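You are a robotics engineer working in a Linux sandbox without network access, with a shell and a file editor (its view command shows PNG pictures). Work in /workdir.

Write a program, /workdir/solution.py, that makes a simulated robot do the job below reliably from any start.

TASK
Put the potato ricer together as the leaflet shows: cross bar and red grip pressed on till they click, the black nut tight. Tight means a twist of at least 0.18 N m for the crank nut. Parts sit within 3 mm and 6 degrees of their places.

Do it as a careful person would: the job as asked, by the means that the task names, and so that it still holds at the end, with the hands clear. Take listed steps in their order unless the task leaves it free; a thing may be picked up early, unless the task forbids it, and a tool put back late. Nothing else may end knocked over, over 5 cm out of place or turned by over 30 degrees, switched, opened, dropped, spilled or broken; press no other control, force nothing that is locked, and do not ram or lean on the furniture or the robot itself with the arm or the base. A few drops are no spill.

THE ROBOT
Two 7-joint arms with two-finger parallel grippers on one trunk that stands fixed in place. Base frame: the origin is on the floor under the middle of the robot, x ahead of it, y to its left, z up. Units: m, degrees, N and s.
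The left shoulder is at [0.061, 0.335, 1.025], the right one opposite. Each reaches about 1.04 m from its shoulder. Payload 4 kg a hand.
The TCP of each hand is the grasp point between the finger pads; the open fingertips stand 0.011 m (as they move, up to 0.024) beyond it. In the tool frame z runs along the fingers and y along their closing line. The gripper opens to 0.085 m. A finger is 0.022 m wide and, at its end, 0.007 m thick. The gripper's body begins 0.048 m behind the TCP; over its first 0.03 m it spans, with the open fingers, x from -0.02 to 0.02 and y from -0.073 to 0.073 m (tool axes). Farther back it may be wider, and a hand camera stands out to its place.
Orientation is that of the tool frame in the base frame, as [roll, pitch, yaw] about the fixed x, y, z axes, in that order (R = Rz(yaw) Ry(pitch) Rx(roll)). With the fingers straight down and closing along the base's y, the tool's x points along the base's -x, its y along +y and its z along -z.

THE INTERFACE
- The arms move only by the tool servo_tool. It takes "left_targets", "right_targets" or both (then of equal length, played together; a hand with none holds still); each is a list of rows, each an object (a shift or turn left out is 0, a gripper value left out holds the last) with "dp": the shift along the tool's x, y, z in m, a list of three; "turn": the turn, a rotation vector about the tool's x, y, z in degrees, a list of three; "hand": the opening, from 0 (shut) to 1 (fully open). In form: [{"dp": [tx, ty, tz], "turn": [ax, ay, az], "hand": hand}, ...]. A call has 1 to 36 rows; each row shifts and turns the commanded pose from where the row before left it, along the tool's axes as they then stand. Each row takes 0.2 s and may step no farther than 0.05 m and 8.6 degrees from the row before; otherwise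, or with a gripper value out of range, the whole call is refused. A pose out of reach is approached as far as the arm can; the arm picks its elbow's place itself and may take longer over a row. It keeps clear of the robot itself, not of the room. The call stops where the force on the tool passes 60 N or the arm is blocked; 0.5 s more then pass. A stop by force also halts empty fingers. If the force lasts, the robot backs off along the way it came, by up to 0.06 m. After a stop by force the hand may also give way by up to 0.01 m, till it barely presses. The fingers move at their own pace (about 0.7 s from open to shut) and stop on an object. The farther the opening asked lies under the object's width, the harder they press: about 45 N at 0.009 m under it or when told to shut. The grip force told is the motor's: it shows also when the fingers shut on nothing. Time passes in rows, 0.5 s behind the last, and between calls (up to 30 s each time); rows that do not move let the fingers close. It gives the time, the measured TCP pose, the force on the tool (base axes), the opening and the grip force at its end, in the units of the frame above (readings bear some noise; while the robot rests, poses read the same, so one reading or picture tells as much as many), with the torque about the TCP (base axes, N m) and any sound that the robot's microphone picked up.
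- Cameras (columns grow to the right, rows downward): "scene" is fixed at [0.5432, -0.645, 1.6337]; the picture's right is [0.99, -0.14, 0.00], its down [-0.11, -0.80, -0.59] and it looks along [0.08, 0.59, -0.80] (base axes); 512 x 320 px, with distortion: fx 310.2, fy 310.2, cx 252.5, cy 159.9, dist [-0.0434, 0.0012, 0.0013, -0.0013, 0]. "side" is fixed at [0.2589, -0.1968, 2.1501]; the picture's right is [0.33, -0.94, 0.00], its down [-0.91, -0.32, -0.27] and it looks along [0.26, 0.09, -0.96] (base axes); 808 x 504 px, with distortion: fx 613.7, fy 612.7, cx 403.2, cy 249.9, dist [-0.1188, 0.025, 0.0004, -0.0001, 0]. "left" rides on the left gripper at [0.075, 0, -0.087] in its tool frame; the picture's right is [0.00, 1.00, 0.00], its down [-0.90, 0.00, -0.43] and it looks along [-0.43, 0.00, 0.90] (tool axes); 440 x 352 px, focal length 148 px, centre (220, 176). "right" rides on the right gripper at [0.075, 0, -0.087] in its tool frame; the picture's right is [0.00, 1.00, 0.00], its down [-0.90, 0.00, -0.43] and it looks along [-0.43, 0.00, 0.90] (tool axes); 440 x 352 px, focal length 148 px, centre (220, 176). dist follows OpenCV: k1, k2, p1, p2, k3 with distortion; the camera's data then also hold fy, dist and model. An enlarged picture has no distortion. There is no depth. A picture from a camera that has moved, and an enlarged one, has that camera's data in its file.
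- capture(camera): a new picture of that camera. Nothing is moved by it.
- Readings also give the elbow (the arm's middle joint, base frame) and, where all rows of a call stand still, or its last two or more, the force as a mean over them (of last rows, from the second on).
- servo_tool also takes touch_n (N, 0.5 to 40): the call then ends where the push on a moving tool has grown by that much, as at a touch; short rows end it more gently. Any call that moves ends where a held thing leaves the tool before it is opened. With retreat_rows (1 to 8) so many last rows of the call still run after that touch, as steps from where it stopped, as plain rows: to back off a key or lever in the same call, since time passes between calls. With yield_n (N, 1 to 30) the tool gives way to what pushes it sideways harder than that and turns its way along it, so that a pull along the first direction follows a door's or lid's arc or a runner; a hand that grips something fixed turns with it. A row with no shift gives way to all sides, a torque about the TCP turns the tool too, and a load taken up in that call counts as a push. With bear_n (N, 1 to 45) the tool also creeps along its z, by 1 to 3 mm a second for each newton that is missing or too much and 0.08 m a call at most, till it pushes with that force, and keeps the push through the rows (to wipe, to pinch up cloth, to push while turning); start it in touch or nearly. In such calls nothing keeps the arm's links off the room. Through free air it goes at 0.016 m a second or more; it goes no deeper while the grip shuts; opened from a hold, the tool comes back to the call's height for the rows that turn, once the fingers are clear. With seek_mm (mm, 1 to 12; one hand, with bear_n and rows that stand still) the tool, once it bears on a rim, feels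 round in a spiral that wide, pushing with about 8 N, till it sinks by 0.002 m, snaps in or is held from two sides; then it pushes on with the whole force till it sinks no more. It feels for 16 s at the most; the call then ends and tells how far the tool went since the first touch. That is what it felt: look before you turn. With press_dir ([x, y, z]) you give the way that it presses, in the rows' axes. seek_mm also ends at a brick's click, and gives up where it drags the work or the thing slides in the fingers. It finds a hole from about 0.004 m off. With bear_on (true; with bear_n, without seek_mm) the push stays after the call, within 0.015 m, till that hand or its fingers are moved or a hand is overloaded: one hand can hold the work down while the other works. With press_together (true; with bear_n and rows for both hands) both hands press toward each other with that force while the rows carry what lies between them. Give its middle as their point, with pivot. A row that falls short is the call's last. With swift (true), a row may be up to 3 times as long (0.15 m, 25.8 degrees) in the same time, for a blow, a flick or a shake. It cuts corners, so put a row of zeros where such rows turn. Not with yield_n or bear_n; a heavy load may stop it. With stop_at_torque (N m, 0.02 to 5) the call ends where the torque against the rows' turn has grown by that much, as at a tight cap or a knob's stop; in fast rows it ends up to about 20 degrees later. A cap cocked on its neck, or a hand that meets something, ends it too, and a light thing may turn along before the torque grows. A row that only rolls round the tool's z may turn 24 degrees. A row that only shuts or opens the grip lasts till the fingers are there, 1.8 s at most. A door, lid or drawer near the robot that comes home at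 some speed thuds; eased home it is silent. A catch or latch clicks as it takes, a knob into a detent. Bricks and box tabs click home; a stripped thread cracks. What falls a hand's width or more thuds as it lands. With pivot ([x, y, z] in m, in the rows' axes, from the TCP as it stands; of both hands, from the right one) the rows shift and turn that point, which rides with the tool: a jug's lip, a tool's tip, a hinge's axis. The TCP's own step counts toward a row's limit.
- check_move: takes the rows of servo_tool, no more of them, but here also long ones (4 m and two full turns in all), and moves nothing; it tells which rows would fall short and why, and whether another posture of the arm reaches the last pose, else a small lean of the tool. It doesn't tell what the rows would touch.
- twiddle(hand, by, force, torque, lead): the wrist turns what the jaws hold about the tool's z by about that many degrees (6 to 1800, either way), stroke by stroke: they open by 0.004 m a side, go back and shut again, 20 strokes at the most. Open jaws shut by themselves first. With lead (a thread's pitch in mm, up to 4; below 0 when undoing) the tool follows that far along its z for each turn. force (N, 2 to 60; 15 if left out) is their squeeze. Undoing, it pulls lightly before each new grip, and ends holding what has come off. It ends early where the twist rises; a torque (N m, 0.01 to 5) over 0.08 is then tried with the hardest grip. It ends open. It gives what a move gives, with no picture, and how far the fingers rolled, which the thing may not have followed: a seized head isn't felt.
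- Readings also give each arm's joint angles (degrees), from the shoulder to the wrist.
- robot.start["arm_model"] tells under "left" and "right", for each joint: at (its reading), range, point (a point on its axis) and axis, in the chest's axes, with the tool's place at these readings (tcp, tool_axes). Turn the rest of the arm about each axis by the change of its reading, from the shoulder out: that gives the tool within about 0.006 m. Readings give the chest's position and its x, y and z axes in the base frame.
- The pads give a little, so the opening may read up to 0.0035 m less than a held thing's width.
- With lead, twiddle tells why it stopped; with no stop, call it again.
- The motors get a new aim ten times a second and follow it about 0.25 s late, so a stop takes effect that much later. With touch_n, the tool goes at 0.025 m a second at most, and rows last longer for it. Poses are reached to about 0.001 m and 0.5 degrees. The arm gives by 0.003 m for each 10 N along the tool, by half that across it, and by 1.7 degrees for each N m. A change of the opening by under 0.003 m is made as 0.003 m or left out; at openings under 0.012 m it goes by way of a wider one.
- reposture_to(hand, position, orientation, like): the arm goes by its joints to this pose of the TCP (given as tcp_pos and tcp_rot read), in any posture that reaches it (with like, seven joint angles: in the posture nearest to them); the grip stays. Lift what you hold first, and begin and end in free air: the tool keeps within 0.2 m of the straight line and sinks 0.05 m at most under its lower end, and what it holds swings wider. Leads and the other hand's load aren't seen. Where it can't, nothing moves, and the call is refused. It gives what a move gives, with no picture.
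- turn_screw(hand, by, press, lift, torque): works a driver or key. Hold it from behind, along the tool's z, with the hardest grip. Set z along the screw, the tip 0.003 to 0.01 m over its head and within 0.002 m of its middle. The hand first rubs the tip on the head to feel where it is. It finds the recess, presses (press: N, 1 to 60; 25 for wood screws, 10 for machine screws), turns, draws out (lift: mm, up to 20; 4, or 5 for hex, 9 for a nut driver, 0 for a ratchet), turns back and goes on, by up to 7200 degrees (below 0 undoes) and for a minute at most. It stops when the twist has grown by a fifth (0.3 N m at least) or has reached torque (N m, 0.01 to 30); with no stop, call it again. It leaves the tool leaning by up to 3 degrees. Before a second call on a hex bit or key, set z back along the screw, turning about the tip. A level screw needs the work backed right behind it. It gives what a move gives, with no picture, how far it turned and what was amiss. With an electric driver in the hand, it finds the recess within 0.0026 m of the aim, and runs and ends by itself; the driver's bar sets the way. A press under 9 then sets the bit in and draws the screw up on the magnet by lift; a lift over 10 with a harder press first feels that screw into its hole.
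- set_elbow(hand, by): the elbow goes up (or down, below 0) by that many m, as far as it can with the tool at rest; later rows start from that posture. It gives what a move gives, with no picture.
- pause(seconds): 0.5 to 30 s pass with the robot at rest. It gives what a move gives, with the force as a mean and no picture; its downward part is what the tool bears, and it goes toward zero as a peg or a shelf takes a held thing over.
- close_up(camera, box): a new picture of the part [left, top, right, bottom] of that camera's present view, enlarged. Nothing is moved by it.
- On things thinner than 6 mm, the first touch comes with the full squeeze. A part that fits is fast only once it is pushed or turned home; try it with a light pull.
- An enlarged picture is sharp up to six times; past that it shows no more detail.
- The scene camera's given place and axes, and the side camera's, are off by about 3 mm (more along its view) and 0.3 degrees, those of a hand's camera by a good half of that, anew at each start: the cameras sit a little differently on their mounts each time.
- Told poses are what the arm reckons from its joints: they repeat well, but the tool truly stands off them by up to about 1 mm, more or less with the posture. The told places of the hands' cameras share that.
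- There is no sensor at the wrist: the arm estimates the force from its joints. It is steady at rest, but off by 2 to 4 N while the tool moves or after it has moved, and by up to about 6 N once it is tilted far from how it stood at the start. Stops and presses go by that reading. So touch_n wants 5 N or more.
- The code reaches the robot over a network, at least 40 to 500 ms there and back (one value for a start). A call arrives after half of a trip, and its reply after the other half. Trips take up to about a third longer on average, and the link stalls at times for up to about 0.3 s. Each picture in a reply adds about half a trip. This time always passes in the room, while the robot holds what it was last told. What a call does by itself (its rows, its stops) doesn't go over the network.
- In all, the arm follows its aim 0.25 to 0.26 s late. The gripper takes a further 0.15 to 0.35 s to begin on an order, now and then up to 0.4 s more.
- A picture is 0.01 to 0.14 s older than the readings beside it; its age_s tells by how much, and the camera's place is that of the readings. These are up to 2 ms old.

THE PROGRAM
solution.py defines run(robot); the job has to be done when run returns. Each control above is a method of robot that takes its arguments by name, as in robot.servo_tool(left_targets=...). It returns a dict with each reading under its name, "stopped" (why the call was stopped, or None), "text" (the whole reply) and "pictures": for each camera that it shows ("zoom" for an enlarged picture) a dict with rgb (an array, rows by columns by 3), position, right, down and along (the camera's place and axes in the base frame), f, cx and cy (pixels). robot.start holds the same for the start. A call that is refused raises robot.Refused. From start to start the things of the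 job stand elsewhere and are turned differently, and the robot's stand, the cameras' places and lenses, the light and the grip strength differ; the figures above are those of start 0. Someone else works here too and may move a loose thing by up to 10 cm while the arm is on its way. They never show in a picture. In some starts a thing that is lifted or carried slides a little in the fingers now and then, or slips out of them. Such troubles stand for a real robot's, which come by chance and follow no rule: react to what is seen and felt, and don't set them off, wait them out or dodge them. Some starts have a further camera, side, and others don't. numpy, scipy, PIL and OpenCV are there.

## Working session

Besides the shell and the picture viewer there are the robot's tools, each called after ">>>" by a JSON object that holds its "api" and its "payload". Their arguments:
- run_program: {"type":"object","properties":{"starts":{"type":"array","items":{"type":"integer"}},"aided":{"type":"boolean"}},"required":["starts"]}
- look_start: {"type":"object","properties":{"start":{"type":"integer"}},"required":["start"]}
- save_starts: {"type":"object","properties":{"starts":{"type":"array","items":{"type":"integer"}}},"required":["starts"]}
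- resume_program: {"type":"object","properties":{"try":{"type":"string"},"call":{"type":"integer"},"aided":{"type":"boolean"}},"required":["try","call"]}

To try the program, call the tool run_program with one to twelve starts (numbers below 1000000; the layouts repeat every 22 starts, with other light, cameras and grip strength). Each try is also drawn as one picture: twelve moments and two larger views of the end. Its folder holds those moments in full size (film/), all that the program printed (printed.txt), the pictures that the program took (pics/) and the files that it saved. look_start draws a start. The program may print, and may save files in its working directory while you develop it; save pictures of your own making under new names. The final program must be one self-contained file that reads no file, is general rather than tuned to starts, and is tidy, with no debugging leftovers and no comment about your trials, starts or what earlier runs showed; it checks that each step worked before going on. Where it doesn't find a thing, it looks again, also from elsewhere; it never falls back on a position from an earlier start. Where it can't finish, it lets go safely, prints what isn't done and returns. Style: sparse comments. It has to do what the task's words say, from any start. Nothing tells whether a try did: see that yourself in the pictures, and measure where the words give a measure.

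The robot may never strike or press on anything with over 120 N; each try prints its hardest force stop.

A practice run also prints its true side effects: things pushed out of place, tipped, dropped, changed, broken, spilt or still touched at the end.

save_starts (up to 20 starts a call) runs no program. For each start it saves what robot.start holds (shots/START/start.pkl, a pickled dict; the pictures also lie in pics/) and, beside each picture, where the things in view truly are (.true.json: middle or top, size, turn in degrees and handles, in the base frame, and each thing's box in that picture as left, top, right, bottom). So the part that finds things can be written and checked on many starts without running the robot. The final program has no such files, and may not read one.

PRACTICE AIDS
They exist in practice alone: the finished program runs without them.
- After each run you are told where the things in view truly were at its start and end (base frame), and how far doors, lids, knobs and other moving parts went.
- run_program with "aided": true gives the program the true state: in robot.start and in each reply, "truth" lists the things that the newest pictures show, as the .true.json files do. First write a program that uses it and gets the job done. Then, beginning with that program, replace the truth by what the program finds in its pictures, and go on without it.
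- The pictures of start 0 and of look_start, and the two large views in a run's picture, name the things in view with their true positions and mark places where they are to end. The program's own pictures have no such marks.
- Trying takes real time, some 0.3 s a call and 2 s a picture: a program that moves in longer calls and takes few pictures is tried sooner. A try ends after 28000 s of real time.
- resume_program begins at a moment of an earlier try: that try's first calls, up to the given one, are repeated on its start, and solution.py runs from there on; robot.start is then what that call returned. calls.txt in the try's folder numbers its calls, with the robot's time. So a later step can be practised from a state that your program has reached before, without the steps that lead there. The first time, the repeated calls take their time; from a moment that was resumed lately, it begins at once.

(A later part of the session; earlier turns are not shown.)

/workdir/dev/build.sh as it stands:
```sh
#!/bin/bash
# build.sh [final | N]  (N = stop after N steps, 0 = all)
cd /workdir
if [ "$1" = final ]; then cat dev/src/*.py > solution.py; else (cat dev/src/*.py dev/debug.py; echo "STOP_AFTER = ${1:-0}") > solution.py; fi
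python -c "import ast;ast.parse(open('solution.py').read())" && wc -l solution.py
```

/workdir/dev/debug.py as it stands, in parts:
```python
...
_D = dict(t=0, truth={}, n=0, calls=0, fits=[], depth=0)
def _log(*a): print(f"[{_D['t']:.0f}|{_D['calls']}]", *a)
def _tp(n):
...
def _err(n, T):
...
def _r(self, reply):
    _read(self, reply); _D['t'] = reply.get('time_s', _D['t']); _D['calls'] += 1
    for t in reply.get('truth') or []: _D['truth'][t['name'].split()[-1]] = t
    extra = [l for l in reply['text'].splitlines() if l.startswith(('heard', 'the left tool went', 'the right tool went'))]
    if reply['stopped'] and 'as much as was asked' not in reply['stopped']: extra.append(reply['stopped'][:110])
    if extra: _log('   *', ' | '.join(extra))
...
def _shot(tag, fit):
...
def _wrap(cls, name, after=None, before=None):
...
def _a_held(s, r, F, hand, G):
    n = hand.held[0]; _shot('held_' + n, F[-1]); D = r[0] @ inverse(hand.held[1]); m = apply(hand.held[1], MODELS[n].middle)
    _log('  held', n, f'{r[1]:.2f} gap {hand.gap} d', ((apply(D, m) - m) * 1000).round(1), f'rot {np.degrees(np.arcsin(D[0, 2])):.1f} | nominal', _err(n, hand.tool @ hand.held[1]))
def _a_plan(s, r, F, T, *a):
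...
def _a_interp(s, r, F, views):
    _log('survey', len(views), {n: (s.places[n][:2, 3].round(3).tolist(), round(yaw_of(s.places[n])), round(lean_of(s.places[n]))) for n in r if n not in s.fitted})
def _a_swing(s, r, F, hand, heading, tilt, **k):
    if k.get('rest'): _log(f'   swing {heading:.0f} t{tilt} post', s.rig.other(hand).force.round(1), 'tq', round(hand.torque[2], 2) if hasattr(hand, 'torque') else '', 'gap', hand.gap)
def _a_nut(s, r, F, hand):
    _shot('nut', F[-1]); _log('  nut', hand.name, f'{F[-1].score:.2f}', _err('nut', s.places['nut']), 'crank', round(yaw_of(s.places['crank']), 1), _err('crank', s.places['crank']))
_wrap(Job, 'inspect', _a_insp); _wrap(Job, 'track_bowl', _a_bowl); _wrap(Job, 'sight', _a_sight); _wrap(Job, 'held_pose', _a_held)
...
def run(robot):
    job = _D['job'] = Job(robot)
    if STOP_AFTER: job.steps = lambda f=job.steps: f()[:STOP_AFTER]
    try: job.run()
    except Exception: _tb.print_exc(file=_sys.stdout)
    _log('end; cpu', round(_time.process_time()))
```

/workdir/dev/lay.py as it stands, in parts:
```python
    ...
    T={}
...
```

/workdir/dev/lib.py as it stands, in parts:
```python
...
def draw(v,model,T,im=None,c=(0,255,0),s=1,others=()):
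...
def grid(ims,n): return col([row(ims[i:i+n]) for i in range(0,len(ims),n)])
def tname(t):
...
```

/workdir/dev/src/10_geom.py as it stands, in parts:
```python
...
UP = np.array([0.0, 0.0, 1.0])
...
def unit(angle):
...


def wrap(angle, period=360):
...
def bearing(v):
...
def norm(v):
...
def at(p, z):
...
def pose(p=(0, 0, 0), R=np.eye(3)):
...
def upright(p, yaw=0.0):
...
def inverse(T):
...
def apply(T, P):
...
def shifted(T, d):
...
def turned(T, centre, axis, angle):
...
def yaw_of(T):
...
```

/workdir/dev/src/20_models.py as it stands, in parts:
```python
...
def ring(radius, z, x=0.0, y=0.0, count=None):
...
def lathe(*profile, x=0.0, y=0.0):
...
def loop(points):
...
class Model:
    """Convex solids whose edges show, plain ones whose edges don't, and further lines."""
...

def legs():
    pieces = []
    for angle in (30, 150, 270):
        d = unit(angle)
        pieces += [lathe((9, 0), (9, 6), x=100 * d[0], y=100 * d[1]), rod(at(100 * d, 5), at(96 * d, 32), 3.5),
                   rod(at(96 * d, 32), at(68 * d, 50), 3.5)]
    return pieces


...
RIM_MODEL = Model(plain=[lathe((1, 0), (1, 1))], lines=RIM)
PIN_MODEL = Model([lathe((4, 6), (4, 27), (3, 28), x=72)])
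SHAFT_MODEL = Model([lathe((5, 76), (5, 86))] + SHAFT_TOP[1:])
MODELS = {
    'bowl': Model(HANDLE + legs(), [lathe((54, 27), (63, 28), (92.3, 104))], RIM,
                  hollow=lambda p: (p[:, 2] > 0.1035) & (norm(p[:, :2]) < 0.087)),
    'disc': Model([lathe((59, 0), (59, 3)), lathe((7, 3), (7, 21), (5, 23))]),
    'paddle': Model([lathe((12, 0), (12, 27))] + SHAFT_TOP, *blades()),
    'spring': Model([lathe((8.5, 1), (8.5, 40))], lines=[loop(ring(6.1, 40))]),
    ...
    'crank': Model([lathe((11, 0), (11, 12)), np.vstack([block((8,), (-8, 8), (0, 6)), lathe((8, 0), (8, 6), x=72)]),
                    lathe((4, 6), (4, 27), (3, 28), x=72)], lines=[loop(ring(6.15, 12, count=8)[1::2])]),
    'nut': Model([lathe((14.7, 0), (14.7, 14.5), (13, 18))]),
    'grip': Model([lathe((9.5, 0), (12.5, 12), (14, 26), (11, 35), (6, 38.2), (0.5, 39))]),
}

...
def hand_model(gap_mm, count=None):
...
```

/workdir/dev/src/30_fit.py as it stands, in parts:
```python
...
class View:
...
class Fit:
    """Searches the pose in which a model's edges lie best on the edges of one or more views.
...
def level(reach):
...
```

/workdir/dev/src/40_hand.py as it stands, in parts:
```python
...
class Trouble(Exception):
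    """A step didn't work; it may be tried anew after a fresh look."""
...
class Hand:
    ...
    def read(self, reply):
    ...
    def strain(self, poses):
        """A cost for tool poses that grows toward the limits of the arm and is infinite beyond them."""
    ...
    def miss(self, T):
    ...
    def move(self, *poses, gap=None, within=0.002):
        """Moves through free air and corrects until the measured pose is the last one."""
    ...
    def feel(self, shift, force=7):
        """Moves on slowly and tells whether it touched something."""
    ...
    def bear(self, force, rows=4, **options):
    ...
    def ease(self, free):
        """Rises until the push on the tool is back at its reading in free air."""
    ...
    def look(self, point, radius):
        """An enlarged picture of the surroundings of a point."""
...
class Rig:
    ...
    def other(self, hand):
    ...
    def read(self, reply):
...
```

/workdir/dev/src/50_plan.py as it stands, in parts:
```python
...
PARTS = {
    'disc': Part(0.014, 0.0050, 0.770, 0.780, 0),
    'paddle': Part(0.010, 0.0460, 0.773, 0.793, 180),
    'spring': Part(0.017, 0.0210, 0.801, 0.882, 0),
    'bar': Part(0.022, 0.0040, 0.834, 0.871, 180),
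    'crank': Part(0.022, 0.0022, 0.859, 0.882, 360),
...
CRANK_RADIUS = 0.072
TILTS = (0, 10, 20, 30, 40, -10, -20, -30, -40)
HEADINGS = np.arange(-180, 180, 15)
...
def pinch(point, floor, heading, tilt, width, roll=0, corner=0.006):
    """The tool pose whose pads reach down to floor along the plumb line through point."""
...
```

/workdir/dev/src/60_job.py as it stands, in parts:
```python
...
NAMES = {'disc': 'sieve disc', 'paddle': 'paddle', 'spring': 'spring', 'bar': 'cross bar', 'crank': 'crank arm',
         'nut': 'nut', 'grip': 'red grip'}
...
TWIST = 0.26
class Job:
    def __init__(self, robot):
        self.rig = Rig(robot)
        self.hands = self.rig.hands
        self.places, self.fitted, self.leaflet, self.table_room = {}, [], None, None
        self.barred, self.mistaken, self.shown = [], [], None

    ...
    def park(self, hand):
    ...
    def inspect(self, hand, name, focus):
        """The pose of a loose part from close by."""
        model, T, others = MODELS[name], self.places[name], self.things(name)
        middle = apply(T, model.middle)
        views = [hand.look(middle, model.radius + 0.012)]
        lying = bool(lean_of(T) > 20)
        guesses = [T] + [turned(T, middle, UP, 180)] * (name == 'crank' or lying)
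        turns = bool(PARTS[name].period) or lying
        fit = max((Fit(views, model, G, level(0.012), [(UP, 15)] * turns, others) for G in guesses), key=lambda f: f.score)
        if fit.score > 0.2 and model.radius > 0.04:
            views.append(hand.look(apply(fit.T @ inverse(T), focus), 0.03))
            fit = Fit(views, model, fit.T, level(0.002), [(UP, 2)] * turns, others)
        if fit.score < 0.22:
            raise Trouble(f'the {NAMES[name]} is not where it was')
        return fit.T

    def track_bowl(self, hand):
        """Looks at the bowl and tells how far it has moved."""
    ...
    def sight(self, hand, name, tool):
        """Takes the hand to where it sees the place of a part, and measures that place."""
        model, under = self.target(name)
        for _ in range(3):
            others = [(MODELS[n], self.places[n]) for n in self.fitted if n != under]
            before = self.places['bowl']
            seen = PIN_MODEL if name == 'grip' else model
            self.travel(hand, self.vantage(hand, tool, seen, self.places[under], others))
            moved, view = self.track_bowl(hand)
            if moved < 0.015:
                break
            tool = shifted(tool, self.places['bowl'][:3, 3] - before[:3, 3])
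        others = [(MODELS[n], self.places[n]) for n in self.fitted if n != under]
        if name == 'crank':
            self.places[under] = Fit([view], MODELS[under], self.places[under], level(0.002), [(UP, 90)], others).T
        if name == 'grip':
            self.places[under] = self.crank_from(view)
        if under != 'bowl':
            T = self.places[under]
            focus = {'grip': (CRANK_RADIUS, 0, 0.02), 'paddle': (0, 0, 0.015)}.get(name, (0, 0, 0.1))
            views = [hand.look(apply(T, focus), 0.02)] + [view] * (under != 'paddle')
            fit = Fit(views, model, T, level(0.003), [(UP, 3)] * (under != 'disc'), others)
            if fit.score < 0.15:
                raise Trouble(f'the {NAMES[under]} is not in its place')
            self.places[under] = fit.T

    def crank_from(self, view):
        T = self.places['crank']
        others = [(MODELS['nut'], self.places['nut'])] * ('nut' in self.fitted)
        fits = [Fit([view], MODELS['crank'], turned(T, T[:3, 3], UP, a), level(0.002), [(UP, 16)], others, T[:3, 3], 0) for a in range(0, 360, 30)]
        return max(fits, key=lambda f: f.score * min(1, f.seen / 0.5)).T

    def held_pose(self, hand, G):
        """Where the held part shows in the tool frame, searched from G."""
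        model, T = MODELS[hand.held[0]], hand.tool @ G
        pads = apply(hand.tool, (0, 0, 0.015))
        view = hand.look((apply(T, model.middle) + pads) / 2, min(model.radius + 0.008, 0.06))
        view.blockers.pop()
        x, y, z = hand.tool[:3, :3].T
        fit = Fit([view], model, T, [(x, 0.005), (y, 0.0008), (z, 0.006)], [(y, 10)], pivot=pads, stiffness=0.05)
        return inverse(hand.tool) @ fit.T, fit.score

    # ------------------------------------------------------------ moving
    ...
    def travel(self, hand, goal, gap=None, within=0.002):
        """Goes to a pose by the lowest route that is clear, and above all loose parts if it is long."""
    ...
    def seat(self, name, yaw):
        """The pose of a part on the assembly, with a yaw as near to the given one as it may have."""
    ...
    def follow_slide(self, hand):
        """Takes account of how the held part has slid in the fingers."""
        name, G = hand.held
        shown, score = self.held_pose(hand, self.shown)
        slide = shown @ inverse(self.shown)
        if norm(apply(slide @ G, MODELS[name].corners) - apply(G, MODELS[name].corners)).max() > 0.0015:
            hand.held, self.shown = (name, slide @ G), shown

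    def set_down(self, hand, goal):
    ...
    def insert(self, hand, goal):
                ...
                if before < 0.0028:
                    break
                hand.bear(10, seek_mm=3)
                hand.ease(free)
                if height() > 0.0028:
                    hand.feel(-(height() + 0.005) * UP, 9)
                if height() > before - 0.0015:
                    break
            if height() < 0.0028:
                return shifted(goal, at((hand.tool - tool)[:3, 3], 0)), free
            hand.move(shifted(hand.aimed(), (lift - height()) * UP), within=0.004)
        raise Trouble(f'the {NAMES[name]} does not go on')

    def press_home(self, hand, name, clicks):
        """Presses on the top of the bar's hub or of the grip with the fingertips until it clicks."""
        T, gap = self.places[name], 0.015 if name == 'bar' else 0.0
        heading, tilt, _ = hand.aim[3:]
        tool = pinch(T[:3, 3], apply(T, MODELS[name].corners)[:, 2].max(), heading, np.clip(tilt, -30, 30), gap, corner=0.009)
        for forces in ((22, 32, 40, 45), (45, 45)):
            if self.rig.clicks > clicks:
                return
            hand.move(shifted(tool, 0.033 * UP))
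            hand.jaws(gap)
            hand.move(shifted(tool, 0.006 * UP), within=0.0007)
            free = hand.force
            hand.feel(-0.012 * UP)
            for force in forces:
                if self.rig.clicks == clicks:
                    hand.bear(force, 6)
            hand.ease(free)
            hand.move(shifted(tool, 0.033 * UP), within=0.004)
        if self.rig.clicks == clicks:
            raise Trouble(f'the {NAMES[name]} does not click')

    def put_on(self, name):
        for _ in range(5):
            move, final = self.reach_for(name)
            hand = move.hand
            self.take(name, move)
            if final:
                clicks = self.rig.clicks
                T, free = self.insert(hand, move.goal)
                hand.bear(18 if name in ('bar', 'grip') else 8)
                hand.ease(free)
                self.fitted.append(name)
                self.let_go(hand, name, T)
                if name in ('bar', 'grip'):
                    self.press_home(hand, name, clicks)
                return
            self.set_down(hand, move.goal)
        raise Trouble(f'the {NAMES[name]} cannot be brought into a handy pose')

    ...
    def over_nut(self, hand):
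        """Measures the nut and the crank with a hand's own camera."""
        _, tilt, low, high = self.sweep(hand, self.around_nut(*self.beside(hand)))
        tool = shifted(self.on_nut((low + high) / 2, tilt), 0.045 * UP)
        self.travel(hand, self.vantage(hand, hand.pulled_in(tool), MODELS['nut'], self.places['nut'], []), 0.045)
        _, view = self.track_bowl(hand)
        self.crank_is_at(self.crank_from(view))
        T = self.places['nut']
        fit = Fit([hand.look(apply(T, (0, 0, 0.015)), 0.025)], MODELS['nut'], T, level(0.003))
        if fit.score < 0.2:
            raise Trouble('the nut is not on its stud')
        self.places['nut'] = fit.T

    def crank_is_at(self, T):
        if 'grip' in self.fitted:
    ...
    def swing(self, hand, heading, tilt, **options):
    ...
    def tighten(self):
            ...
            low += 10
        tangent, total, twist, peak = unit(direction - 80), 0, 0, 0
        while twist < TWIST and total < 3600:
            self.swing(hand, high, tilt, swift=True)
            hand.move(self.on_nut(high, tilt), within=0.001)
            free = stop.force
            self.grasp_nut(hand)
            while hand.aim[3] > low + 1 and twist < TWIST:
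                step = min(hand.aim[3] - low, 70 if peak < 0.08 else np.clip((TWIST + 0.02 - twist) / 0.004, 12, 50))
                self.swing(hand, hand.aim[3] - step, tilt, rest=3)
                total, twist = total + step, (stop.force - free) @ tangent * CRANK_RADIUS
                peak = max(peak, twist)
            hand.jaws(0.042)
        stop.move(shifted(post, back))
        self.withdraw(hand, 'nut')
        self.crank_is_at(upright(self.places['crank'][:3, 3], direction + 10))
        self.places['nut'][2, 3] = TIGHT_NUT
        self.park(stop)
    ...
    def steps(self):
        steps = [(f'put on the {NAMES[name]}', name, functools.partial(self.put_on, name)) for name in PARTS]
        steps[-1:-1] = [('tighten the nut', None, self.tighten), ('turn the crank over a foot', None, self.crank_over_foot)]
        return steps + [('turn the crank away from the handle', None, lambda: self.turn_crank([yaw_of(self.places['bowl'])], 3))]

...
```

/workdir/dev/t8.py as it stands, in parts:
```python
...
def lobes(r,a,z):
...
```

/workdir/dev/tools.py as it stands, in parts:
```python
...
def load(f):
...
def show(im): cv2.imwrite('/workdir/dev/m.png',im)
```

View /workdir/dev/m.png

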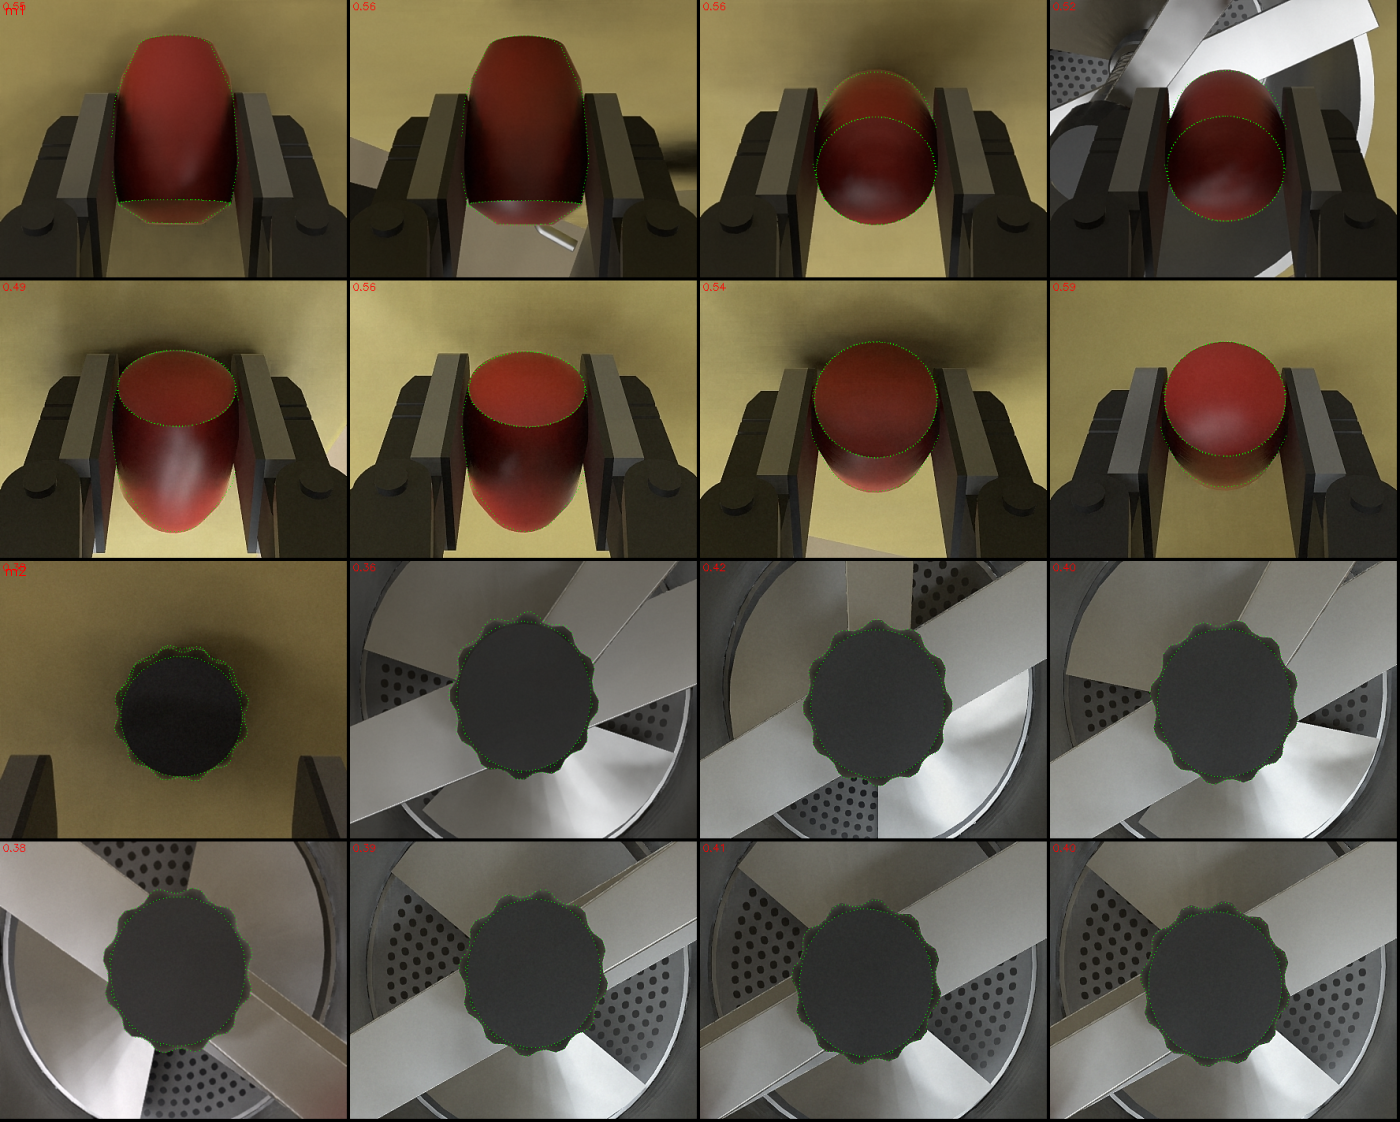

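```bash
cd /workdir; python - <<'E'
def sub(p,a,b,n=1):
    s=open(p).read(); assert s.count(a)>=1,(p,a[:60]); open(p,'w').write(s.replace(a,b) if n==0 else s.replace(a,b,n))
m='dev/src/20_models.py'
sub(m,"""def legs():""","""def lobes(z):
    return [at((14.5 + 0.6 * (-1) ** (k // 3 % 2) * (1 if k % 3 == 1 else 0.5)) * unit(5 * k), z) for k in range(73)]


def legs():""")
sub(m,"""    'nut': Model([lathe((14.7, 0), (14.7, 14.5), (13, 18))]),
    'grip': Model([lathe((9.5, 0), (12.5, 12), (14, 26), (11, 35), (6, 38.2), (0.5, 39))]),
""","""    'nut': Model(plain=[lathe((14, 0), (14, 15), (13.1, 18))], lines=[lobes(0), lobes(15), loop(ring(13.15, 18))]),
    'grip': Model([lathe((8.5, 0), (13.2, 12), (14, 26), (11.9, 35), (5.7, 38.6))], lines=[loop(ring(12, 35))]),
""")
sub(m,"""PIN_MODEL = Model([lathe((4, 6), (4, 27), (3, 28), x=72)])
""","""PIN = lathe((4, 6), (4, 27), (3, 28), x=72)
PIN_MODEL = Model([PIN], lines=[[(55, -8, 6), *[(72, 0, 6) + 8 * unit(a) for a in range(-90, 91, 15)], (55, 8, 6)]])
""")
sub(m,"""                    lathe((4, 6), (4, 27), (3, 28), x=72)], lines""","""                    PIN], lines""")
j='dev/src/60_job.py'
sub(j,"""        turns = bool(PARTS[name].period) or lying
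""","""        turns = bool(PARTS[name].period) or lying or name == 'nut'
""")
sub(j,"""        T = self.places['crank']
        others = [(MODELS['nut'], self.places['nut'])] * ('nut' in self.fitted)
        fits = [Fit([view], MODELS['crank'], turned(T, T[:3, 3], UP, a), level(0.002), [(UP, 16)], others, T[:3, 3], 0) for a in range(0, 360, 30)]
        return max(fits, key=lambda f: f.score * min(1, f.seen / 0.5)).T
""","""        \"\"\"The pose of the crank, which may have turned any way. Its tip tells it from the cross bar.\"\"\"
        hub, others = self.places['crank'][:3, 3], [(MODELS['nut'], self.places['nut'])]
        tip, offset = (MODELS['grip'], pose((CRANK_RADIUS, 0, 0.004))) if 'grip' in self.fitted else (PIN_MODEL, np.eye(4))
        found = []
        for yaw in range(0, 360, 30):
            end = Fit([view], tip, upright(hub, yaw) @ offset, [(unit(yaw), 0.003), (UP, 0.003)], [(UP, 16)], others, hub, 0)
            whole = Fit([view], MODELS['crank'], upright(hub, yaw_of(end.T)), level(0.002), [(UP, 2)], others, hub)
            found.append((end.score * min(1, end.seen / 0.6) * (whole.score + 0.1), end, whole))
        _, end, whole = max(found, key=lambda f: f[0])
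        if end.score < 0.2:
            raise Trouble('the end of the crank is not to be seen')
        return whole.T
""")
sub(j,"""        _, view = self.track_bowl(hand)
        self.crank_is_at(self.crank_from(view))
        T = self.places['nut']
        fit = Fit([hand.look(apply(T, (0, 0, 0.015)), 0.025)], MODELS['nut'], T, level(0.003))
        if fit.score < 0.2:
            raise Trouble('the nut is not on its stud')
        self.places['nut'] = fit.T
""","""        _, view = self.track_bowl(hand)
        T = self.places['nut']
        fit = Fit([hand.look(apply(T, (0, 0, 0.015)), 0.025)], MODELS['nut'], T, level(0.004), [(UP, 15)], stiffness=0.005)
        if fit.score < 0.2:
            raise Trouble('the nut is not on its stud')
        self.places['nut'] = fit.T
        self.crank_is_at(upright(at(fit.T[:3, 3], PARTS['crank'].seat), yaw_of(self.places['crank'])))
        self.crank_is_at(self.crank_from(view))
""")
sub(j,"""        fit = Fit([view], model, T, [(x, 0.005), (y, 0.0008), (z, 0.006)], [(y, 10)], pivot=pads, stiffness=0.05)
        return inverse(hand.tool) @ fit.T, fit.score
""","""        still = Fit([view], model, T, [(x, 0.0003), (y, 0.0003), (z, 0.0003)], [(y, 0.3)], pivot=pads)
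        fit = Fit([view], model, T, [(np.cross(y, UP), 0.003), (y, 0.0008), (UP, 0.008)], [(y, 12)], pivot=pads, stiffness=0.05)
        return inverse(hand.tool) @ fit.T, fit.score - still.score
""")
sub(j,"""        shown, score = self.held_pose(hand, self.shown)
        slide = shown @ inverse(self.shown)
        if norm(apply(slide @ G, MODELS[name].corners) - apply(G, MODELS[name].corners)).max() > 0.0015:
            hand.held, self.shown = (name, slide @ G), shown
""","""        shown, gain = self.held_pose(hand, self.shown)
        if gain > 0.06:
            hand.held, self.shown = (name, shown @ inverse(self.shown) @ G), shown
""")
sub(j,"""            if height() < 0.0028:
                return shifted""","""            if height() < 0.0028:
                self.follow_slide(hand)
            if height() < 0.0028:
                return shifted""")
sub(j,"""                step = min(hand.aim[3] - low, 70 if peak < 0.08 else np.clip((TWIST + 0.02 - twist) / 0.004, 12, 50))
                self.swing(hand, hand.aim[3] - step, tilt, rest=3)
                total, twist = total + step, (stop.force - free) @ tangent * CRANK_RADIUS
""","""                before = hand.aim[3]
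                step = 360 if peak < 0.08 else np.clip((TWIST + 0.03 - twist) / 0.008, 8, 25)
                self.swing(hand, max(before - step, low), tilt, rest=3, stop_at_torque=0.2)
                total, twist = total + max(before - hand.aim[3], 5), (stop.force - free) @ tangent * CRANK_RADIUS
""")
# press as a step of its own
a=open(j).read(); i=a.index("    def press_home("); k=a.index("    def put_on(")
a=a[:i]+'''    def press_home(self, name):
        """Presses on the top of the bar's hub or of the grip with the fingertips until it clicks."""
        if self.rig.clicks > self.clicks_before:
            return
        gap, height = 0.015 if name == 'bar' else 0.0, MODELS[name].corners[:, 2].max()

        def on_top(heading, tilt):
            return pinch(self.places[name][:3, 3], self.places[name][2, 3] + height, heading, tilt, gap, corner=0.009)

        _, hand, heading, tilt = min(((h.strain(shifted(on_top(a, t), 0.03 * UP)) + (t / 12) ** 2 + sum(h.miss(on_top(a, t)) * np.array([10, 0.02])), h, a, t)
                                      for h in self.hands for a in HEADINGS for t in TILTS), key=lambda o: o[0])
        self.park(self.rig.other(hand))
        if hand.miss(on_top(heading, tilt))[0] > 0.1:
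            self.sight(hand, name, shifted(on_top(heading, tilt), 0.045 * UP))
            self.places[name] = self.seat(name, yaw_of(self.places[name]))
        tool = on_top(heading, tilt)
        self.travel(hand, shifted(tool, 0.033 * UP), gap)
        hand.move(shifted(tool, 0.006 * UP), within=0.0007)
        free = hand.force
        hand.feel(-0.012 * UP)
        for force in (22, 32, 40, 45, 45):
            if self.rig.clicks == self.clicks_before:
                hand.bear(force, 6)
        hand.ease(free)
        hand.move(shifted(tool, 0.033 * UP), within=0.004)
        if self.rig.clicks == self.clicks_before:
            raise Trouble(f'the {NAMES[name]} does not click')

'''+a[k:]
open(j,'w').write(a)
sub(j,"""                clicks = self.rig.clicks
""","""                self.clicks_before = self.rig.clicks
""")
sub(j,"""                if name in ('bar', 'grip'):
                    self.press_home(hand, name, clicks)
""","")
sub(j,"self.barred, self.mistaken, self.shown = [], [], None","self.barred, self.mistaken, self.shown, self.clicks_before = [], [], None, 0")
sub(j,"""        steps = [(f'put on the {NAMES[name]}', name, functools.partial(self.put_on, name)) for name in PARTS]
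        steps[-1:-1] = [('tighten the nut', None, self.tighten), ('turn the crank over a foot', None, self.crank_over_foot)]
        return steps""","""        steps = []
        for name in PARTS:
            steps.append((f'put on the {NAMES[name]}', name, functools.partial(self.put_on, name)))
            if name in ('bar', 'grip'):
                steps.append((f'press the {NAMES[name]} home', None, functools.partial(self.press_home, name)))
            if name == 'nut':
                steps += [('tighten the nut', None, self.tighten), ('turn the crank over a foot', None, self.crank_over_foot)]
        return steps""")
sub(j,"""        if name == 'grip':
            self.places[under] = self.crank_from(view)
""","""        if name == 'grip':
            self.crank_is_at(self.crank_from(view))
""")
d='dev/debug.py'
sub(d,"""def _log(*a): print(f"[{_D['t']:.0f}|{_D['calls']}]", *a)""","""_LOG = open('log.txt', 'w', buffering=1)
def _log(*a): _LOG.write(' '.join(str(x) for x in (f"[{_D['t']:.0f}|{_D['calls']}]", *a)).replace('np.float64', '') + '\\n')
_print = print
def print(*a): _print(f"[{_D['t']:.0f}]", *a); _log('!!', *a)""")
sub(d,"""f'{r[1]:.2f} gap {hand.gap} d'""","""f'{F[-1].score:.2f} gain {r[1]:.2f} gap {hand.gap} d'""")
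sub(d,"""    extra = [l""","""    for h in self.hands:
        if h.name + '_ft_torque' in reply: h.torque = reply[h.name + '_ft_torque']
    extra = [l""")
sub(d,"""    if k.get('rest'): _log(f'   swing {heading:.0f} t{tilt} post', s.rig.other(hand).force.round(1), 'tq', round(hand.torque[2], 2) if hasattr(hand, 'torque') else '', 'gap', hand.gap)""",
"""    if k.get('swift'): _D['free'] = s.rig.other(hand).force
    if k.get('rest'):
        o = s.rig.other(hand); d = o.force - _D['free']; tw = d @ unit(bearing(o.tool[:3, 3] - s.places['nut'][:3, 3]) - 80) * .072; _D['twist'] = max(_D.get('twist', 0), tw)
        _log(f'   swing {hand.aim[3]:.0f} t{tilt} twist {tw:.2f}', d.round(1), 'tq', round(hand.torque[2], 2), 'STOP' if r else '')""")
sub(d,"""    except Exception: _tb.print_exc(file=_sys.stdout)
    _log('end; cpu', round(_time.process_time()))""","""    except Exception: _tb.print_exc(file=_sys.stdout); _tb.print_exc(file=_LOG)
    print('clicks', job.rig.clicks, 'twist', round(_D.get('twist', 0), 2), 'cpu', round(_time.process_time()))""")
sub(d,"""    _log('survey', len(views),""","""    if _D['t'] > 20: _log('truth', {n: (t['centre'], t['yaw'], t['tilt']) for n, t in _D['truth'].items() if n not in s.fitted and n not in ('leaflet', 'bowl')})
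    _log('survey', len(views),""")
sub(d,"""def _a_nut(s, r, F, hand):
    _shot('nut', F[-1]); _log('  nut', hand.name, f'{F[-1].score:.2f}',""","""def _a_crank(s, r, F, view):
    k = next(i for i, f in enumerate(F) if f.T is r); _shot('crank', F[k - 1]); _log('  crank', f'{F[k - 1].score:.2f} {F[k].score:.2f} ends', sorted([round(f.score, 2) for f in F[::2]])[::-1][:4], _err('crank', r))
_wrap(Job, 'crank_from', _a_crank)
def _a_nut(s, r, F, hand):
    F = [f for f in F if f.model is MODELS['nut']]
    _shot('nut', F[-1]); _log('  nut', hand.name, f'{F[-1].score:.2f}',""")
E
cat > dev/t9.py <<'E'
exec(open('/workdir/dev/lib.py').read())
import os
ims=[]
for run in ('runs/021_start1','runs/021_start7'):
    pics=sorted(glob.glob(run+'/pics/*zoom*.png')); P=[cv2.imread(p)[...,::-1] for p in pics]
    for f in [f for f in sorted(glob.glob(run+'/dbg*_nut.pkl')) if 'sight' not in f and 'held' not in f and 'insp' not in f][:9]:
        d=pickle.load(open(f,'rb')); rgb=d['views'][0]['rgb']
        k=min(range(len(P)),key=lambda i:np.abs(P[i][::9,::9].astype(int)-rgb[::9,::9]).sum())
        js=json.load(open(pics[k-1][:-4]+'.json')); js['rgb']=P[k-1]
        tool,gap,_=min(d['hands'],key=lambda h:norm(h[0][:3,3]-d['T'][:3,3]))
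        v=View(js,d['views'][0]['position'],[(hand_model(round(gap*1000),11),tool)])
        j=Job.__new__(Job); j.places=d['places']; j.fitted=d['fitted']; j.places['crank']=upright(at(d['T'][:3,3],.859),0)
        t0=time.time(); T=j.crank_from(v); t=tname(d['truth'])['crank']
        print(f[-20:],'grip' in j.fitted,round(wrap(yaw_of(T)-t['yaw']),1),round(time.time()-t0,1)); ims.append(draw(v,MODELS['crank'],T))
show(grid(ims[:8],4))
E
python dev/t9.py
```

```text
art1/dbg_025_nut.pkl False 1.1 0.5
art1/dbg_026_nut.pkl False 1.5 0.5
art1/dbg_027_nut.pkl False -0.1 0.5
art1/dbg_035_nut.pkl True 0.6 0.6
art7/dbg_025_nut.pkl False -0.8 0.5
026_FAILover_nut.pkl False 0.8 0.5
art7/dbg_027_nut.pkl False 0.9 0.5
art7/dbg_028_nut.pkl False 0.4 0.5
art7/dbg_039_nut.pkl True -1.1 0.6
art7/dbg_040_nut.pkl True -0.4 0.6
art7/dbg_041_nut.pkl True 0.8 0.5
art7/dbg_042_nut.pkl True -0.4 0.5
043_FAILover_nut.pkl True -1.2 0.6
```

```bash
cd /workdir; dev/build.sh 0
```

```text
1736 solution.py
```

>>> {"api": "run_program", "payload": {"starts": [0,2,3,4,5,6,8,9,10,11,16,20], "aided": true}}

```text
start 0: the program ran to its end; ended at 251 s after 104 calls; force stops 0; side effects: ricer bridge is still touched; picture: runs/022_start0/film.png
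truly, at the start (base frame, m): ricer bowl middle [0.708, -0.015, 0.792], turned -110.0 degrees; sieve disc middle [0.586, -0.351, 0.751], turned -89.0 degrees; pressing paddle middle [0.76, -0.286, 0.794], turned -72.0 degrees; coil spring middle [0.763, -0.391, 0.76], turned 9.0 degrees; crank arm middle [0.67, 0.269, 0.754], turned 75.0 degrees; cross bar middle [0.66, 0.058, 0.752], turned -92.0 degrees; crank nut middle [0.527, -0.137, 0.749], turned 153.0 degrees; crank grip middle [0.884, 0.233, 0.753], turned 33.0 degrees
truly, at the end (base frame, m): ricer bowl middle [0.708, -0.014, 0.792], turned -110.0 degrees; sieve disc middle [0.698, -0.064, 0.781], turned -69.0 degrees; pressing paddle middle [0.698, -0.064, 0.827], turned -30.0 degrees; coil spring middle [0.697, -0.065, 0.821], turned 33.0 degrees; crank arm middle [0.67, 0.269, 0.754], turned 75.0 degrees; cross bar middle [0.623, 0.129, 0.778], turned -92.0 degrees; crank nut middle [0.527, -0.137, 0.749], turned 153.0 degrees; crank grip middle [0.884, 0.233, 0.753], turned 33.0 degrees
[251] Trying again: the left hand has no free way.
[251] Trying again: the left hand has no free way.
[251] Trying again: the left hand has no free way.
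[251] Trying again: the left hand has no free way.
[251] Trying again: the left hand has no free way.
[251] Trying again: the left hand has no free way.
[251] Gave up, since the left hand has no free way. Not done: put on the cross bar, press the cross bar home, put on the crank arm, put on the nut, tighten the nut, turn the crank over a foot, put on the red grip, press the red grip home, turn the crank away from the handle.
Traceback (most recent call last):
  File "solution.py", line 1733, in run
    try: job.run()
         ~~~~~~~^^
  File "solution.py", line 1625, in run
    self.make_safe()
    ~~~~~~~~~~~~~~^^
  File "solution.py", line 1590, in make_safe
    self.set_down(hand, resting(name, T[:3, :3]) + pose(spot) - np.eye(4))
    ~~~~~~~~~~~~~^^^^^^^^^^^^^^^^^^^^^^^^^^^^^^^^^^^^^^^^^^^^^^^^^^^^^^^^^
  File "solution.py", line 1357, in set_down
    self.travel(hand, shifted(goal @ inverse(hand.held[1]), 0.02 * UP))
    ~~~~~~~~~~~^^^^^^^^^^^^^^^^^^^^^^^^^^^^^^^^^^^^^^^^^^^^^^^^^^^^^^^^
  File "solution.py", line 1265, in travel
    raise Trouble(f'the {hand.name} hand has no free way')
<run_path>.Trouble: the left hand has no free way
[251] clicks 0 twist 0 cpu 152

start 2: the program ran to its end; ended at 2945 s after 1292 calls; force stops 0; side effects: none; picture: runs/022_start2/film.png
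truly, at the start (base frame, m): ricer bowl middle [0.644, -0.028, 0.792], turned -95.0 degrees; sieve disc middle [0.572, -0.27, 0.751], turned -80.0 degrees; pressing paddle middle [0.761, -0.343, 0.794], turned 1.0 degrees; coil spring middle [0.521, -0.392, 0.76], turned -176.0 degrees; crank arm middle [0.752, 0.244, 0.754], turned 89.0 degrees; cross bar middle [0.815, 0.063, 0.752], turned 104.0 degrees; crank nut middle [0.681, -0.525, 0.749], turned 154.0 degrees; crank grip middle [0.648, 0.179, 0.753], turned -172.0 degrees
truly, at the end (base frame, m): ricer bowl middle [0.641, -0.033, 0.792], turned -102.0 degrees; sieve disc middle [0.64, -0.082, 0.781], turned -82.0 degrees; pressing paddle middle [0.64, -0.083, 0.827], turned 33.0 degrees; coil spring middle [0.641, -0.083, 0.822], turned -69.0 degrees; crank arm middle [0.614, -0.105, 0.872], turned -140.0 degrees; cross bar middle [0.639, -0.083, 0.845], turned 77.0 degrees; crank nut middle [0.64, -0.083, 0.88], turned 67.0 degrees; crank grip middle [0.648, 0.179, 0.753], turned -172.0 degrees
[649] Trying again: the nut does not get tight.
[948] Trying again: the left hand fell short of its pose.
[1507] Trying again: the left hand fell short of its pose.
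[2067] Trying again: the left hand fell short of its pose.
[2378] Trying again: the left hand fell short of its pose.
[2936] Trying again: the left hand fell short of its pose.
[2936] Gave up, since the left hand fell short of its pose. Not done: tighten the nut, turn the crank over a foot, put on the red grip, press the red grip home, turn the crank away from the handle.
[2945] clicks 1 twist 0.12 cpu 150

start 3: the simulator could not run this start; take another

start 4: the program ran to its end; ended at 698 s after 323 calls; force stops 0; side effects: none; picture: runs/022_start4/film.png
truly, at the start (base frame, m): ricer bowl middle [0.661, 0.05, 0.792], turned -90.0 degrees; sieve disc middle [0.609, -0.247, 0.751], turned -95.0 degrees; pressing paddle middle [0.778, -0.377, 0.794], turned -75.0 degrees; coil spring middle [0.626, -0.343, 0.76], turned 74.0 degrees; crank arm middle [0.748, 0.346, 0.754], turned -145.0 degrees; cross bar middle [0.52, 0.219, 0.752], turned 82.0 degrees; crank nut middle [0.717, -0.162, 0.749], turned 158.0 degrees; crank grip middle [0.83, -0.005, 0.753], turned -102.0 degrees
truly, at the end (base frame, m): ricer bowl middle [0.662, 0.05, 0.792], turned -90.0 degrees; sieve disc middle [0.67, -0.001, 0.781], turned -80.0 degrees; pressing paddle middle [0.67, 0.0, 0.827], turned -7.0 degrees; coil spring middle [0.669, -0.001, 0.821], turned 122.0 degrees; crank arm middle [0.636, 0.0, 0.873], turned 180.0 degrees; cross bar middle [0.67, 0.0, 0.845], turned 90.0 degrees; crank nut middle [0.67, 0.0, 0.88], turned 138.0 degrees; crank grip middle [0.83, -0.005, 0.753], turned -102.0 degrees
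[623] Trying again: no hand can get at the grip.
[644] Trying again: no hand can get at the grip.
[662] Trying again: no hand can get at the grip.
[669] Trying again: no hand can get at the grip.
[669] Trying again: no hand can get at the grip.
[690] Trying again: no hand can get at the grip.
[690] Gave up, since no hand can get at the grip. Not done: put on the red grip, press the red grip home, turn the crank away from the handle.
[698] clicks 1 twist 0.3 cpu 179

start 5: the simulator could not run this start; take another

start 6: the program ran to its end; ended at 2337 s after 1063 calls; force stops 0; side effects: none; picture: runs/022_start6/film.png
truly, at the start (base frame, m): ricer bowl middle [0.647, 0.047, 0.792], turned -85.0 degrees; sieve disc middle [0.554, -0.347, 0.751], turned -82.0 degrees; pressing paddle middle [0.641, -0.187, 0.794], turned -95.0 degrees; coil spring middle [0.794, -0.28, 0.76], turned -151.0 degrees; crank arm middle [0.7, 0.326, 0.754], turned 172.0 degrees; cross bar middle [0.58, 0.143, 0.752], turned -97.0 degrees; crank nut middle [0.501, -0.158, 0.749], turned -42.0 degrees; crank grip middle [0.821, 0.075, 0.753], turned -98.0 degrees
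truly, at the end (base frame, m): ricer bowl middle [0.638, 0.051, 0.792], turned -87.0 degrees; sieve disc middle [0.649, 0.002, 0.781], turned -65.0 degrees; pressing paddle middle [0.65, 0.002, 0.827], turned 11.0 degrees; coil spring middle [0.65, 0.002, 0.821], turned -76.0 degrees; crank arm middle [0.617, -0.009, 0.873], turned -161.0 degrees; cross bar middle [0.649, 0.002, 0.845], turned -86.0 degrees; crank nut middle [0.65, 0.002, 0.879], turned 176.0 degrees; crank grip middle [0.821, 0.075, 0.753], turned -98.0 degrees; potato ricer leaflet middle [1.013, 0.021, 0.873], turned -71.0 degrees
[836] Trying again: the right hand fell short of its pose.
[1362] Trying again: the right hand fell short of its pose.
[1935] Trying again: the right hand fell short of its pose.
[1953] Trying again: the right hand fell short of its pose.
[2321] Trying again: the nut does not get tight.
[2336] Trying again: the right hand fell short of its pose.
[2336] Gave up, since the right hand fell short of its pose. Not done: tighten the nut, turn the crank over a foot, put on the red grip, press the red grip home, turn the crank away from the handle.
Traceback (most recent call last):
  File "solution.py", line 1733, in run
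    try: job.run()
         ~~~~~~~^^
  File "solution.py", line 1625, in run
    self.make_safe()
    ~~~~~~~~~~~~~~^^
  File "solution.py", line 1591, in make_safe
    self.park(hand)
    ~~~~~~~~~^^^^^^
  File "solution.py", line 1069, in park
    self.travel(hand, hand.home)
    ~~~~~~~~~~~^^^^^^^^^^^^^^^^^
  File "solution.py", line 1266, in travel
    hand.move(*best[1], gap=gap, within=within)
    ~~~~~~~~~^^^^^^^^^^^^^^^^^^^^^^^^^^^^^^^^^^
  File "solution.py", line 1684, in g
    try: r = f(self, *a, **k)
             ~^^^^^^^^^^^^^^^
  File "solution.py", line 714, in move
    raise Trouble(f'the {self.name} hand fell short of its pose')
<run_path>.Trouble: the left hand fell short of its pose
[2337] clicks 1 twist 0.22 cpu 154

start 8: the simulator could not run this start; take another

start 9: the simulator could not run this start; take another

start 10: the simulator could not run this start; take another

start 11: the simulator could not run this start; take another

start 16: the program did not end by itself; ended at 80 s after 61 calls; force stops 0; side effects: ricer disc is still touched; picture: runs/022_start16/film.png
truly, at the start (base frame, m): ricer bowl middle [0.625, -0.005, 0.792], turned -95.0 degrees; sieve disc middle [0.602, -0.375, 0.751], turned 1.0 degrees; pressing paddle middle [0.772, -0.337, 0.794], turned -46.0 degrees; coil spring middle [0.581, -0.195, 0.76], turned 61.0 degrees; crank arm middle [0.72, 0.395, 0.754], turned 71.0 degrees; cross bar middle [0.624, 0.098, 0.752], turned -80.0 degrees; crank nut middle [0.776, -0.012, 0.749], turned -127.0 degrees; crank grip middle [0.721, 0.216, 0.753], turned 18.0 degrees
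truly, at the end (base frame, m): ricer bowl middle [0.625, -0.005, 0.792], turned -95.0 degrees; sieve disc middle [0.628, -0.056, 0.782], turned 34.0 degrees; pressing paddle middle [0.772, -0.337, 0.794], turned -46.0 degrees; coil spring middle [0.581, -0.195, 0.76], turned 61.0 degrees; crank arm middle [0.72, 0.395, 0.754], turned 71.0 degrees; cross bar middle [0.624, 0.098, 0.752], turned -80.0 degrees; crank nut middle [0.776, -0.012, 0.749], turned -127.0 degrees; crank grip middle [0.721, 0.216, 0.753], turned 18.0 degrees; potato ricer leaflet middle [1.024, -0.057, 0.873], turned -81.0 degrees
[22] Trying again: the disc slipped out of the right hand.
[38] Trying again: the disc slipped out of the right hand.
[39] Trying again: the part slipped out of the right hand.

start 20: the simulator could not run this start; take another
```

```bash
cd /workdir; ls -d runs/022*; for d in runs/022*; do echo $d $(ls $d | wc -l) $(tail -1 $d/log.txt 2>/dev/null | cut -c1-100); done; free -m; nproc; dmesg 2>/dev/null | tail -5; cut -c1-220 runs/022_start16/log.txt
```

```text
runs/022_start0
runs/022_start10
runs/022_start11
runs/022_start16
runs/022_start2
runs/022_start20
runs/022_start3
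runs/022_start4
runs/022_start5
runs/022_start6
runs/022_start8
runs/022_start9
runs/022_start0 41 [251|98] !! clicks 0 twist 0 cpu 152
runs/022_start10 14 [99|35] plan paddle right cost 0.5 FINAL [ 0.746 -0.144 0.812] [ 0. 20. 0.] -> [0.67 0.052 0.773]
runs/022_start11 28 [133|68] held spring 0.33 gain 0.05 gap 0.0172 d [-1.5 -0.3 1.4] rot -2.3 | nominal err [-1. -0.
runs/022_start16 23 [72|55] aligned [-0.48 -0.59 0.1 ] 0.30deg
runs/022_start2 91 [2945|1272] !! clicks 1 twist 0.12 cpu 150
runs/022_start20 26 [153|59] inspect spring [(0.35)] seen 1.00 err [-0.8 -0. -0.5] yaw -180.0 tilt 0.0/0 z [0.74, 0.7
runs/022_start3 26 [128|60] inspect spring [(0.34)] seen 1.00 err [-0.6 0.4 -0.5] yaw 21.0 tilt 0.0/0 z [0.74, 0.781
runs/022_start4 87 [698|309] !! clicks 1 twist 0.3 cpu 179
runs/022_start5 4 [9|8] plan disc right cost 0.5 FINAL [ 0.559 -0.283 0.769] [ 0. -0. 0.] -> [ 0.666 -0.051 0.77 ]
runs/022_start6 97 [2337|1046] !! clicks 1 twist 0.22 cpu 154
runs/022_start8 28 [145|69] bowl moved 0.9 score 0.49 err [-3.7 -0.3] yaw -1.3 tilt 0.0/0 z [0.74, 0.844]
runs/022_start9 12 [31|21] held disc 0.53 gain -0.00 gap 0.0141 d [-0.3 -0.5 1.2] rot -0.8 | nominal err [-0.6 0.1
               total        used        free      shared  buff/cache   available
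Mem:            3984         325        3562          13         316        3658
Swap:              0           0           0
2
[6|2] calib left 0.64 [ 75.1   1.4 -85.3]
[6|3] calib right 0.55 [ 74.7  -0.2 -87. ]
[8|8] survey 4 {'bowl': ([0.628, -0.055], -94, 0), 'disc': ([0.601, -0.373], 0, 0), 'paddle': ([0.772, -0.337], 135, 0), 'bar': ([0.622, 0.098], 100, 0), 'crank': ([0.706, 0.363], 71, 0), 'grip': ([0.701, 0.21], -160, 83
[8|8] plan disc right cost 0.4 FINAL [ 0.601 -0.373  0.769] [ 0. -0.  0.] -> [ 0.628 -0.055  0.77 ] [30. -0.  0.] slide [0. 0.]
[13|11]   inspect disc [(0.57), (0.48)] seen 0.50 err [0.3 1.5 0.5] yaw -1.0 tilt 0.0/0 z [0.74, 0.763]
[20|17]   held disc 0.52 gain 0.01 gap 0.014 d [-0.3 -0.2  0.1] rot -0.8 | nominal err [ 0.3  0.4 -0.5] yaw -1.0 tilt 0.0/0 z [0.74, 0.763]
[22|19]    * stopped in row 1 (right hand): the held thing left the tool; the commanded pose is now the measured one
[22|19] !! Trying again: the disc slipped out of the right hand.
[24|24] truth {'disc': ([0.602, -0.374, 0.751], 2.0, 0), 'paddle': ([0.772, -0.337, 0.794], -46.0, 0), 'spring': ([0.581, -0.195, 0.76], 61.0, 0), 'arm': ([0.72, 0.395, 0.754], 71.0, 0), 'bar': ([0.624, 0.098, 0.752], -8
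[24|24] survey 4 {'bowl': ([0.628, -0.055], -94, 0), 'disc': ([0.6, -0.372], 0, 0), 'paddle': ([0.771, -0.337], 135, 0), 'bar': ([0.622, 0.097], 100, 0), 'crank': ([0.707, 0.363], 71, 0), 'grip': ([0.737, 0.224], 20, 83)
[24|24] plan disc right cost 0.4 FINAL [ 0.6   -0.372  0.769] [ 0. -0.  0.] -> [ 0.628 -0.055  0.77 ] [30. -0.  0.] slide [0. 0.]
[30|27]   inspect disc [(0.59), (0.49)] seen 0.51 err [-0.7  0.8  0.5] yaw -2.0 tilt 0.0/0 z [0.74, 0.763]
[36|32]   held disc 0.51 gain -0.01 gap 0.014 d [ 0.  -0.2  0.1] rot -0.6 | nominal err [ 0.3  0.6 -0.5] yaw -2.0 tilt 0.0/0 z [0.74, 0.763]
[38|33]    * stopped in row 1 (right hand): the held thing left the tool; the commanded pose is now the measured one
[38|33] !! Trying again: the disc slipped out of the right hand.
[39|34]    * stopped in row 1 (right hand): the held thing left the tool; the commanded pose is now the measured one
[39|34] !! Trying again: the part slipped out of the right hand.
[41|39] truth {'disc': ([0.602, -0.374, 0.751], 4.0, 0), 'paddle': ([0.772, -0.337, 0.794], -46.0, 0), 'spring': ([0.581, -0.195, 0.76], 61.0, 0), 'arm': ([0.72, 0.395, 0.754], 71.0, 0), 'bar': ([0.624, 0.098, 0.752], -8
[41|39] survey 4 {'bowl': ([0.628, -0.055], -94, 0), 'disc': ([0.601, -0.372], 1, 0), 'paddle': ([0.772, -0.337], 135, 0), 'bar': ([0.622, 0.097], 100, 0), 'crank': ([0.707, 0.363], 71, 0), 'grip': ([0.701, 0.21], -160, 
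[41|39] plan disc right cost 0.4 FINAL [ 0.601 -0.372  0.769] [ 0. -0.  0.] -> [ 0.628 -0.055  0.77 ] [29. -0.  0.] slide [0. 0.]
[45|42]   inspect disc [(0.58), (0.48)] seen 0.51 err [-0.6  1.3  0.5] yaw -2.5 tilt 0.0/0 z [0.74, 0.763]
[52|47]   held disc 0.51 gain 0.00 gap 0.014 d [ 0.1 -0.3  0. ] rot -0.6 | nominal err [-0.6  0.3 -0.5] yaw -2.5 tilt 0.0/0 z [0.74, 0.763]
[58|50]   bowl moved 0.2 score 0.53 err [-1.8  0.7] yaw -0.1 tilt 0.0/0 z [0.74, 0.844]
[58|50]   sight bowl 0.53 seen 0.60 d [ 0.2 -0.1] err [-1.8  0.7] yaw -0.1 tilt 0.0/0 z [0.74, 0.844]
[58|51]   held disc 0.46 gain 0.00 gap 0.014 d [ 0.3 -0.4 -0.1] rot -0.3 | nominal err [-1.1  0.3  0.2] yaw -1.9 tilt 0.2/0 z [0.856, 0.88]
[72|55]    aligned [-0.48 -0.59  0.1 ] 0.30deg
```

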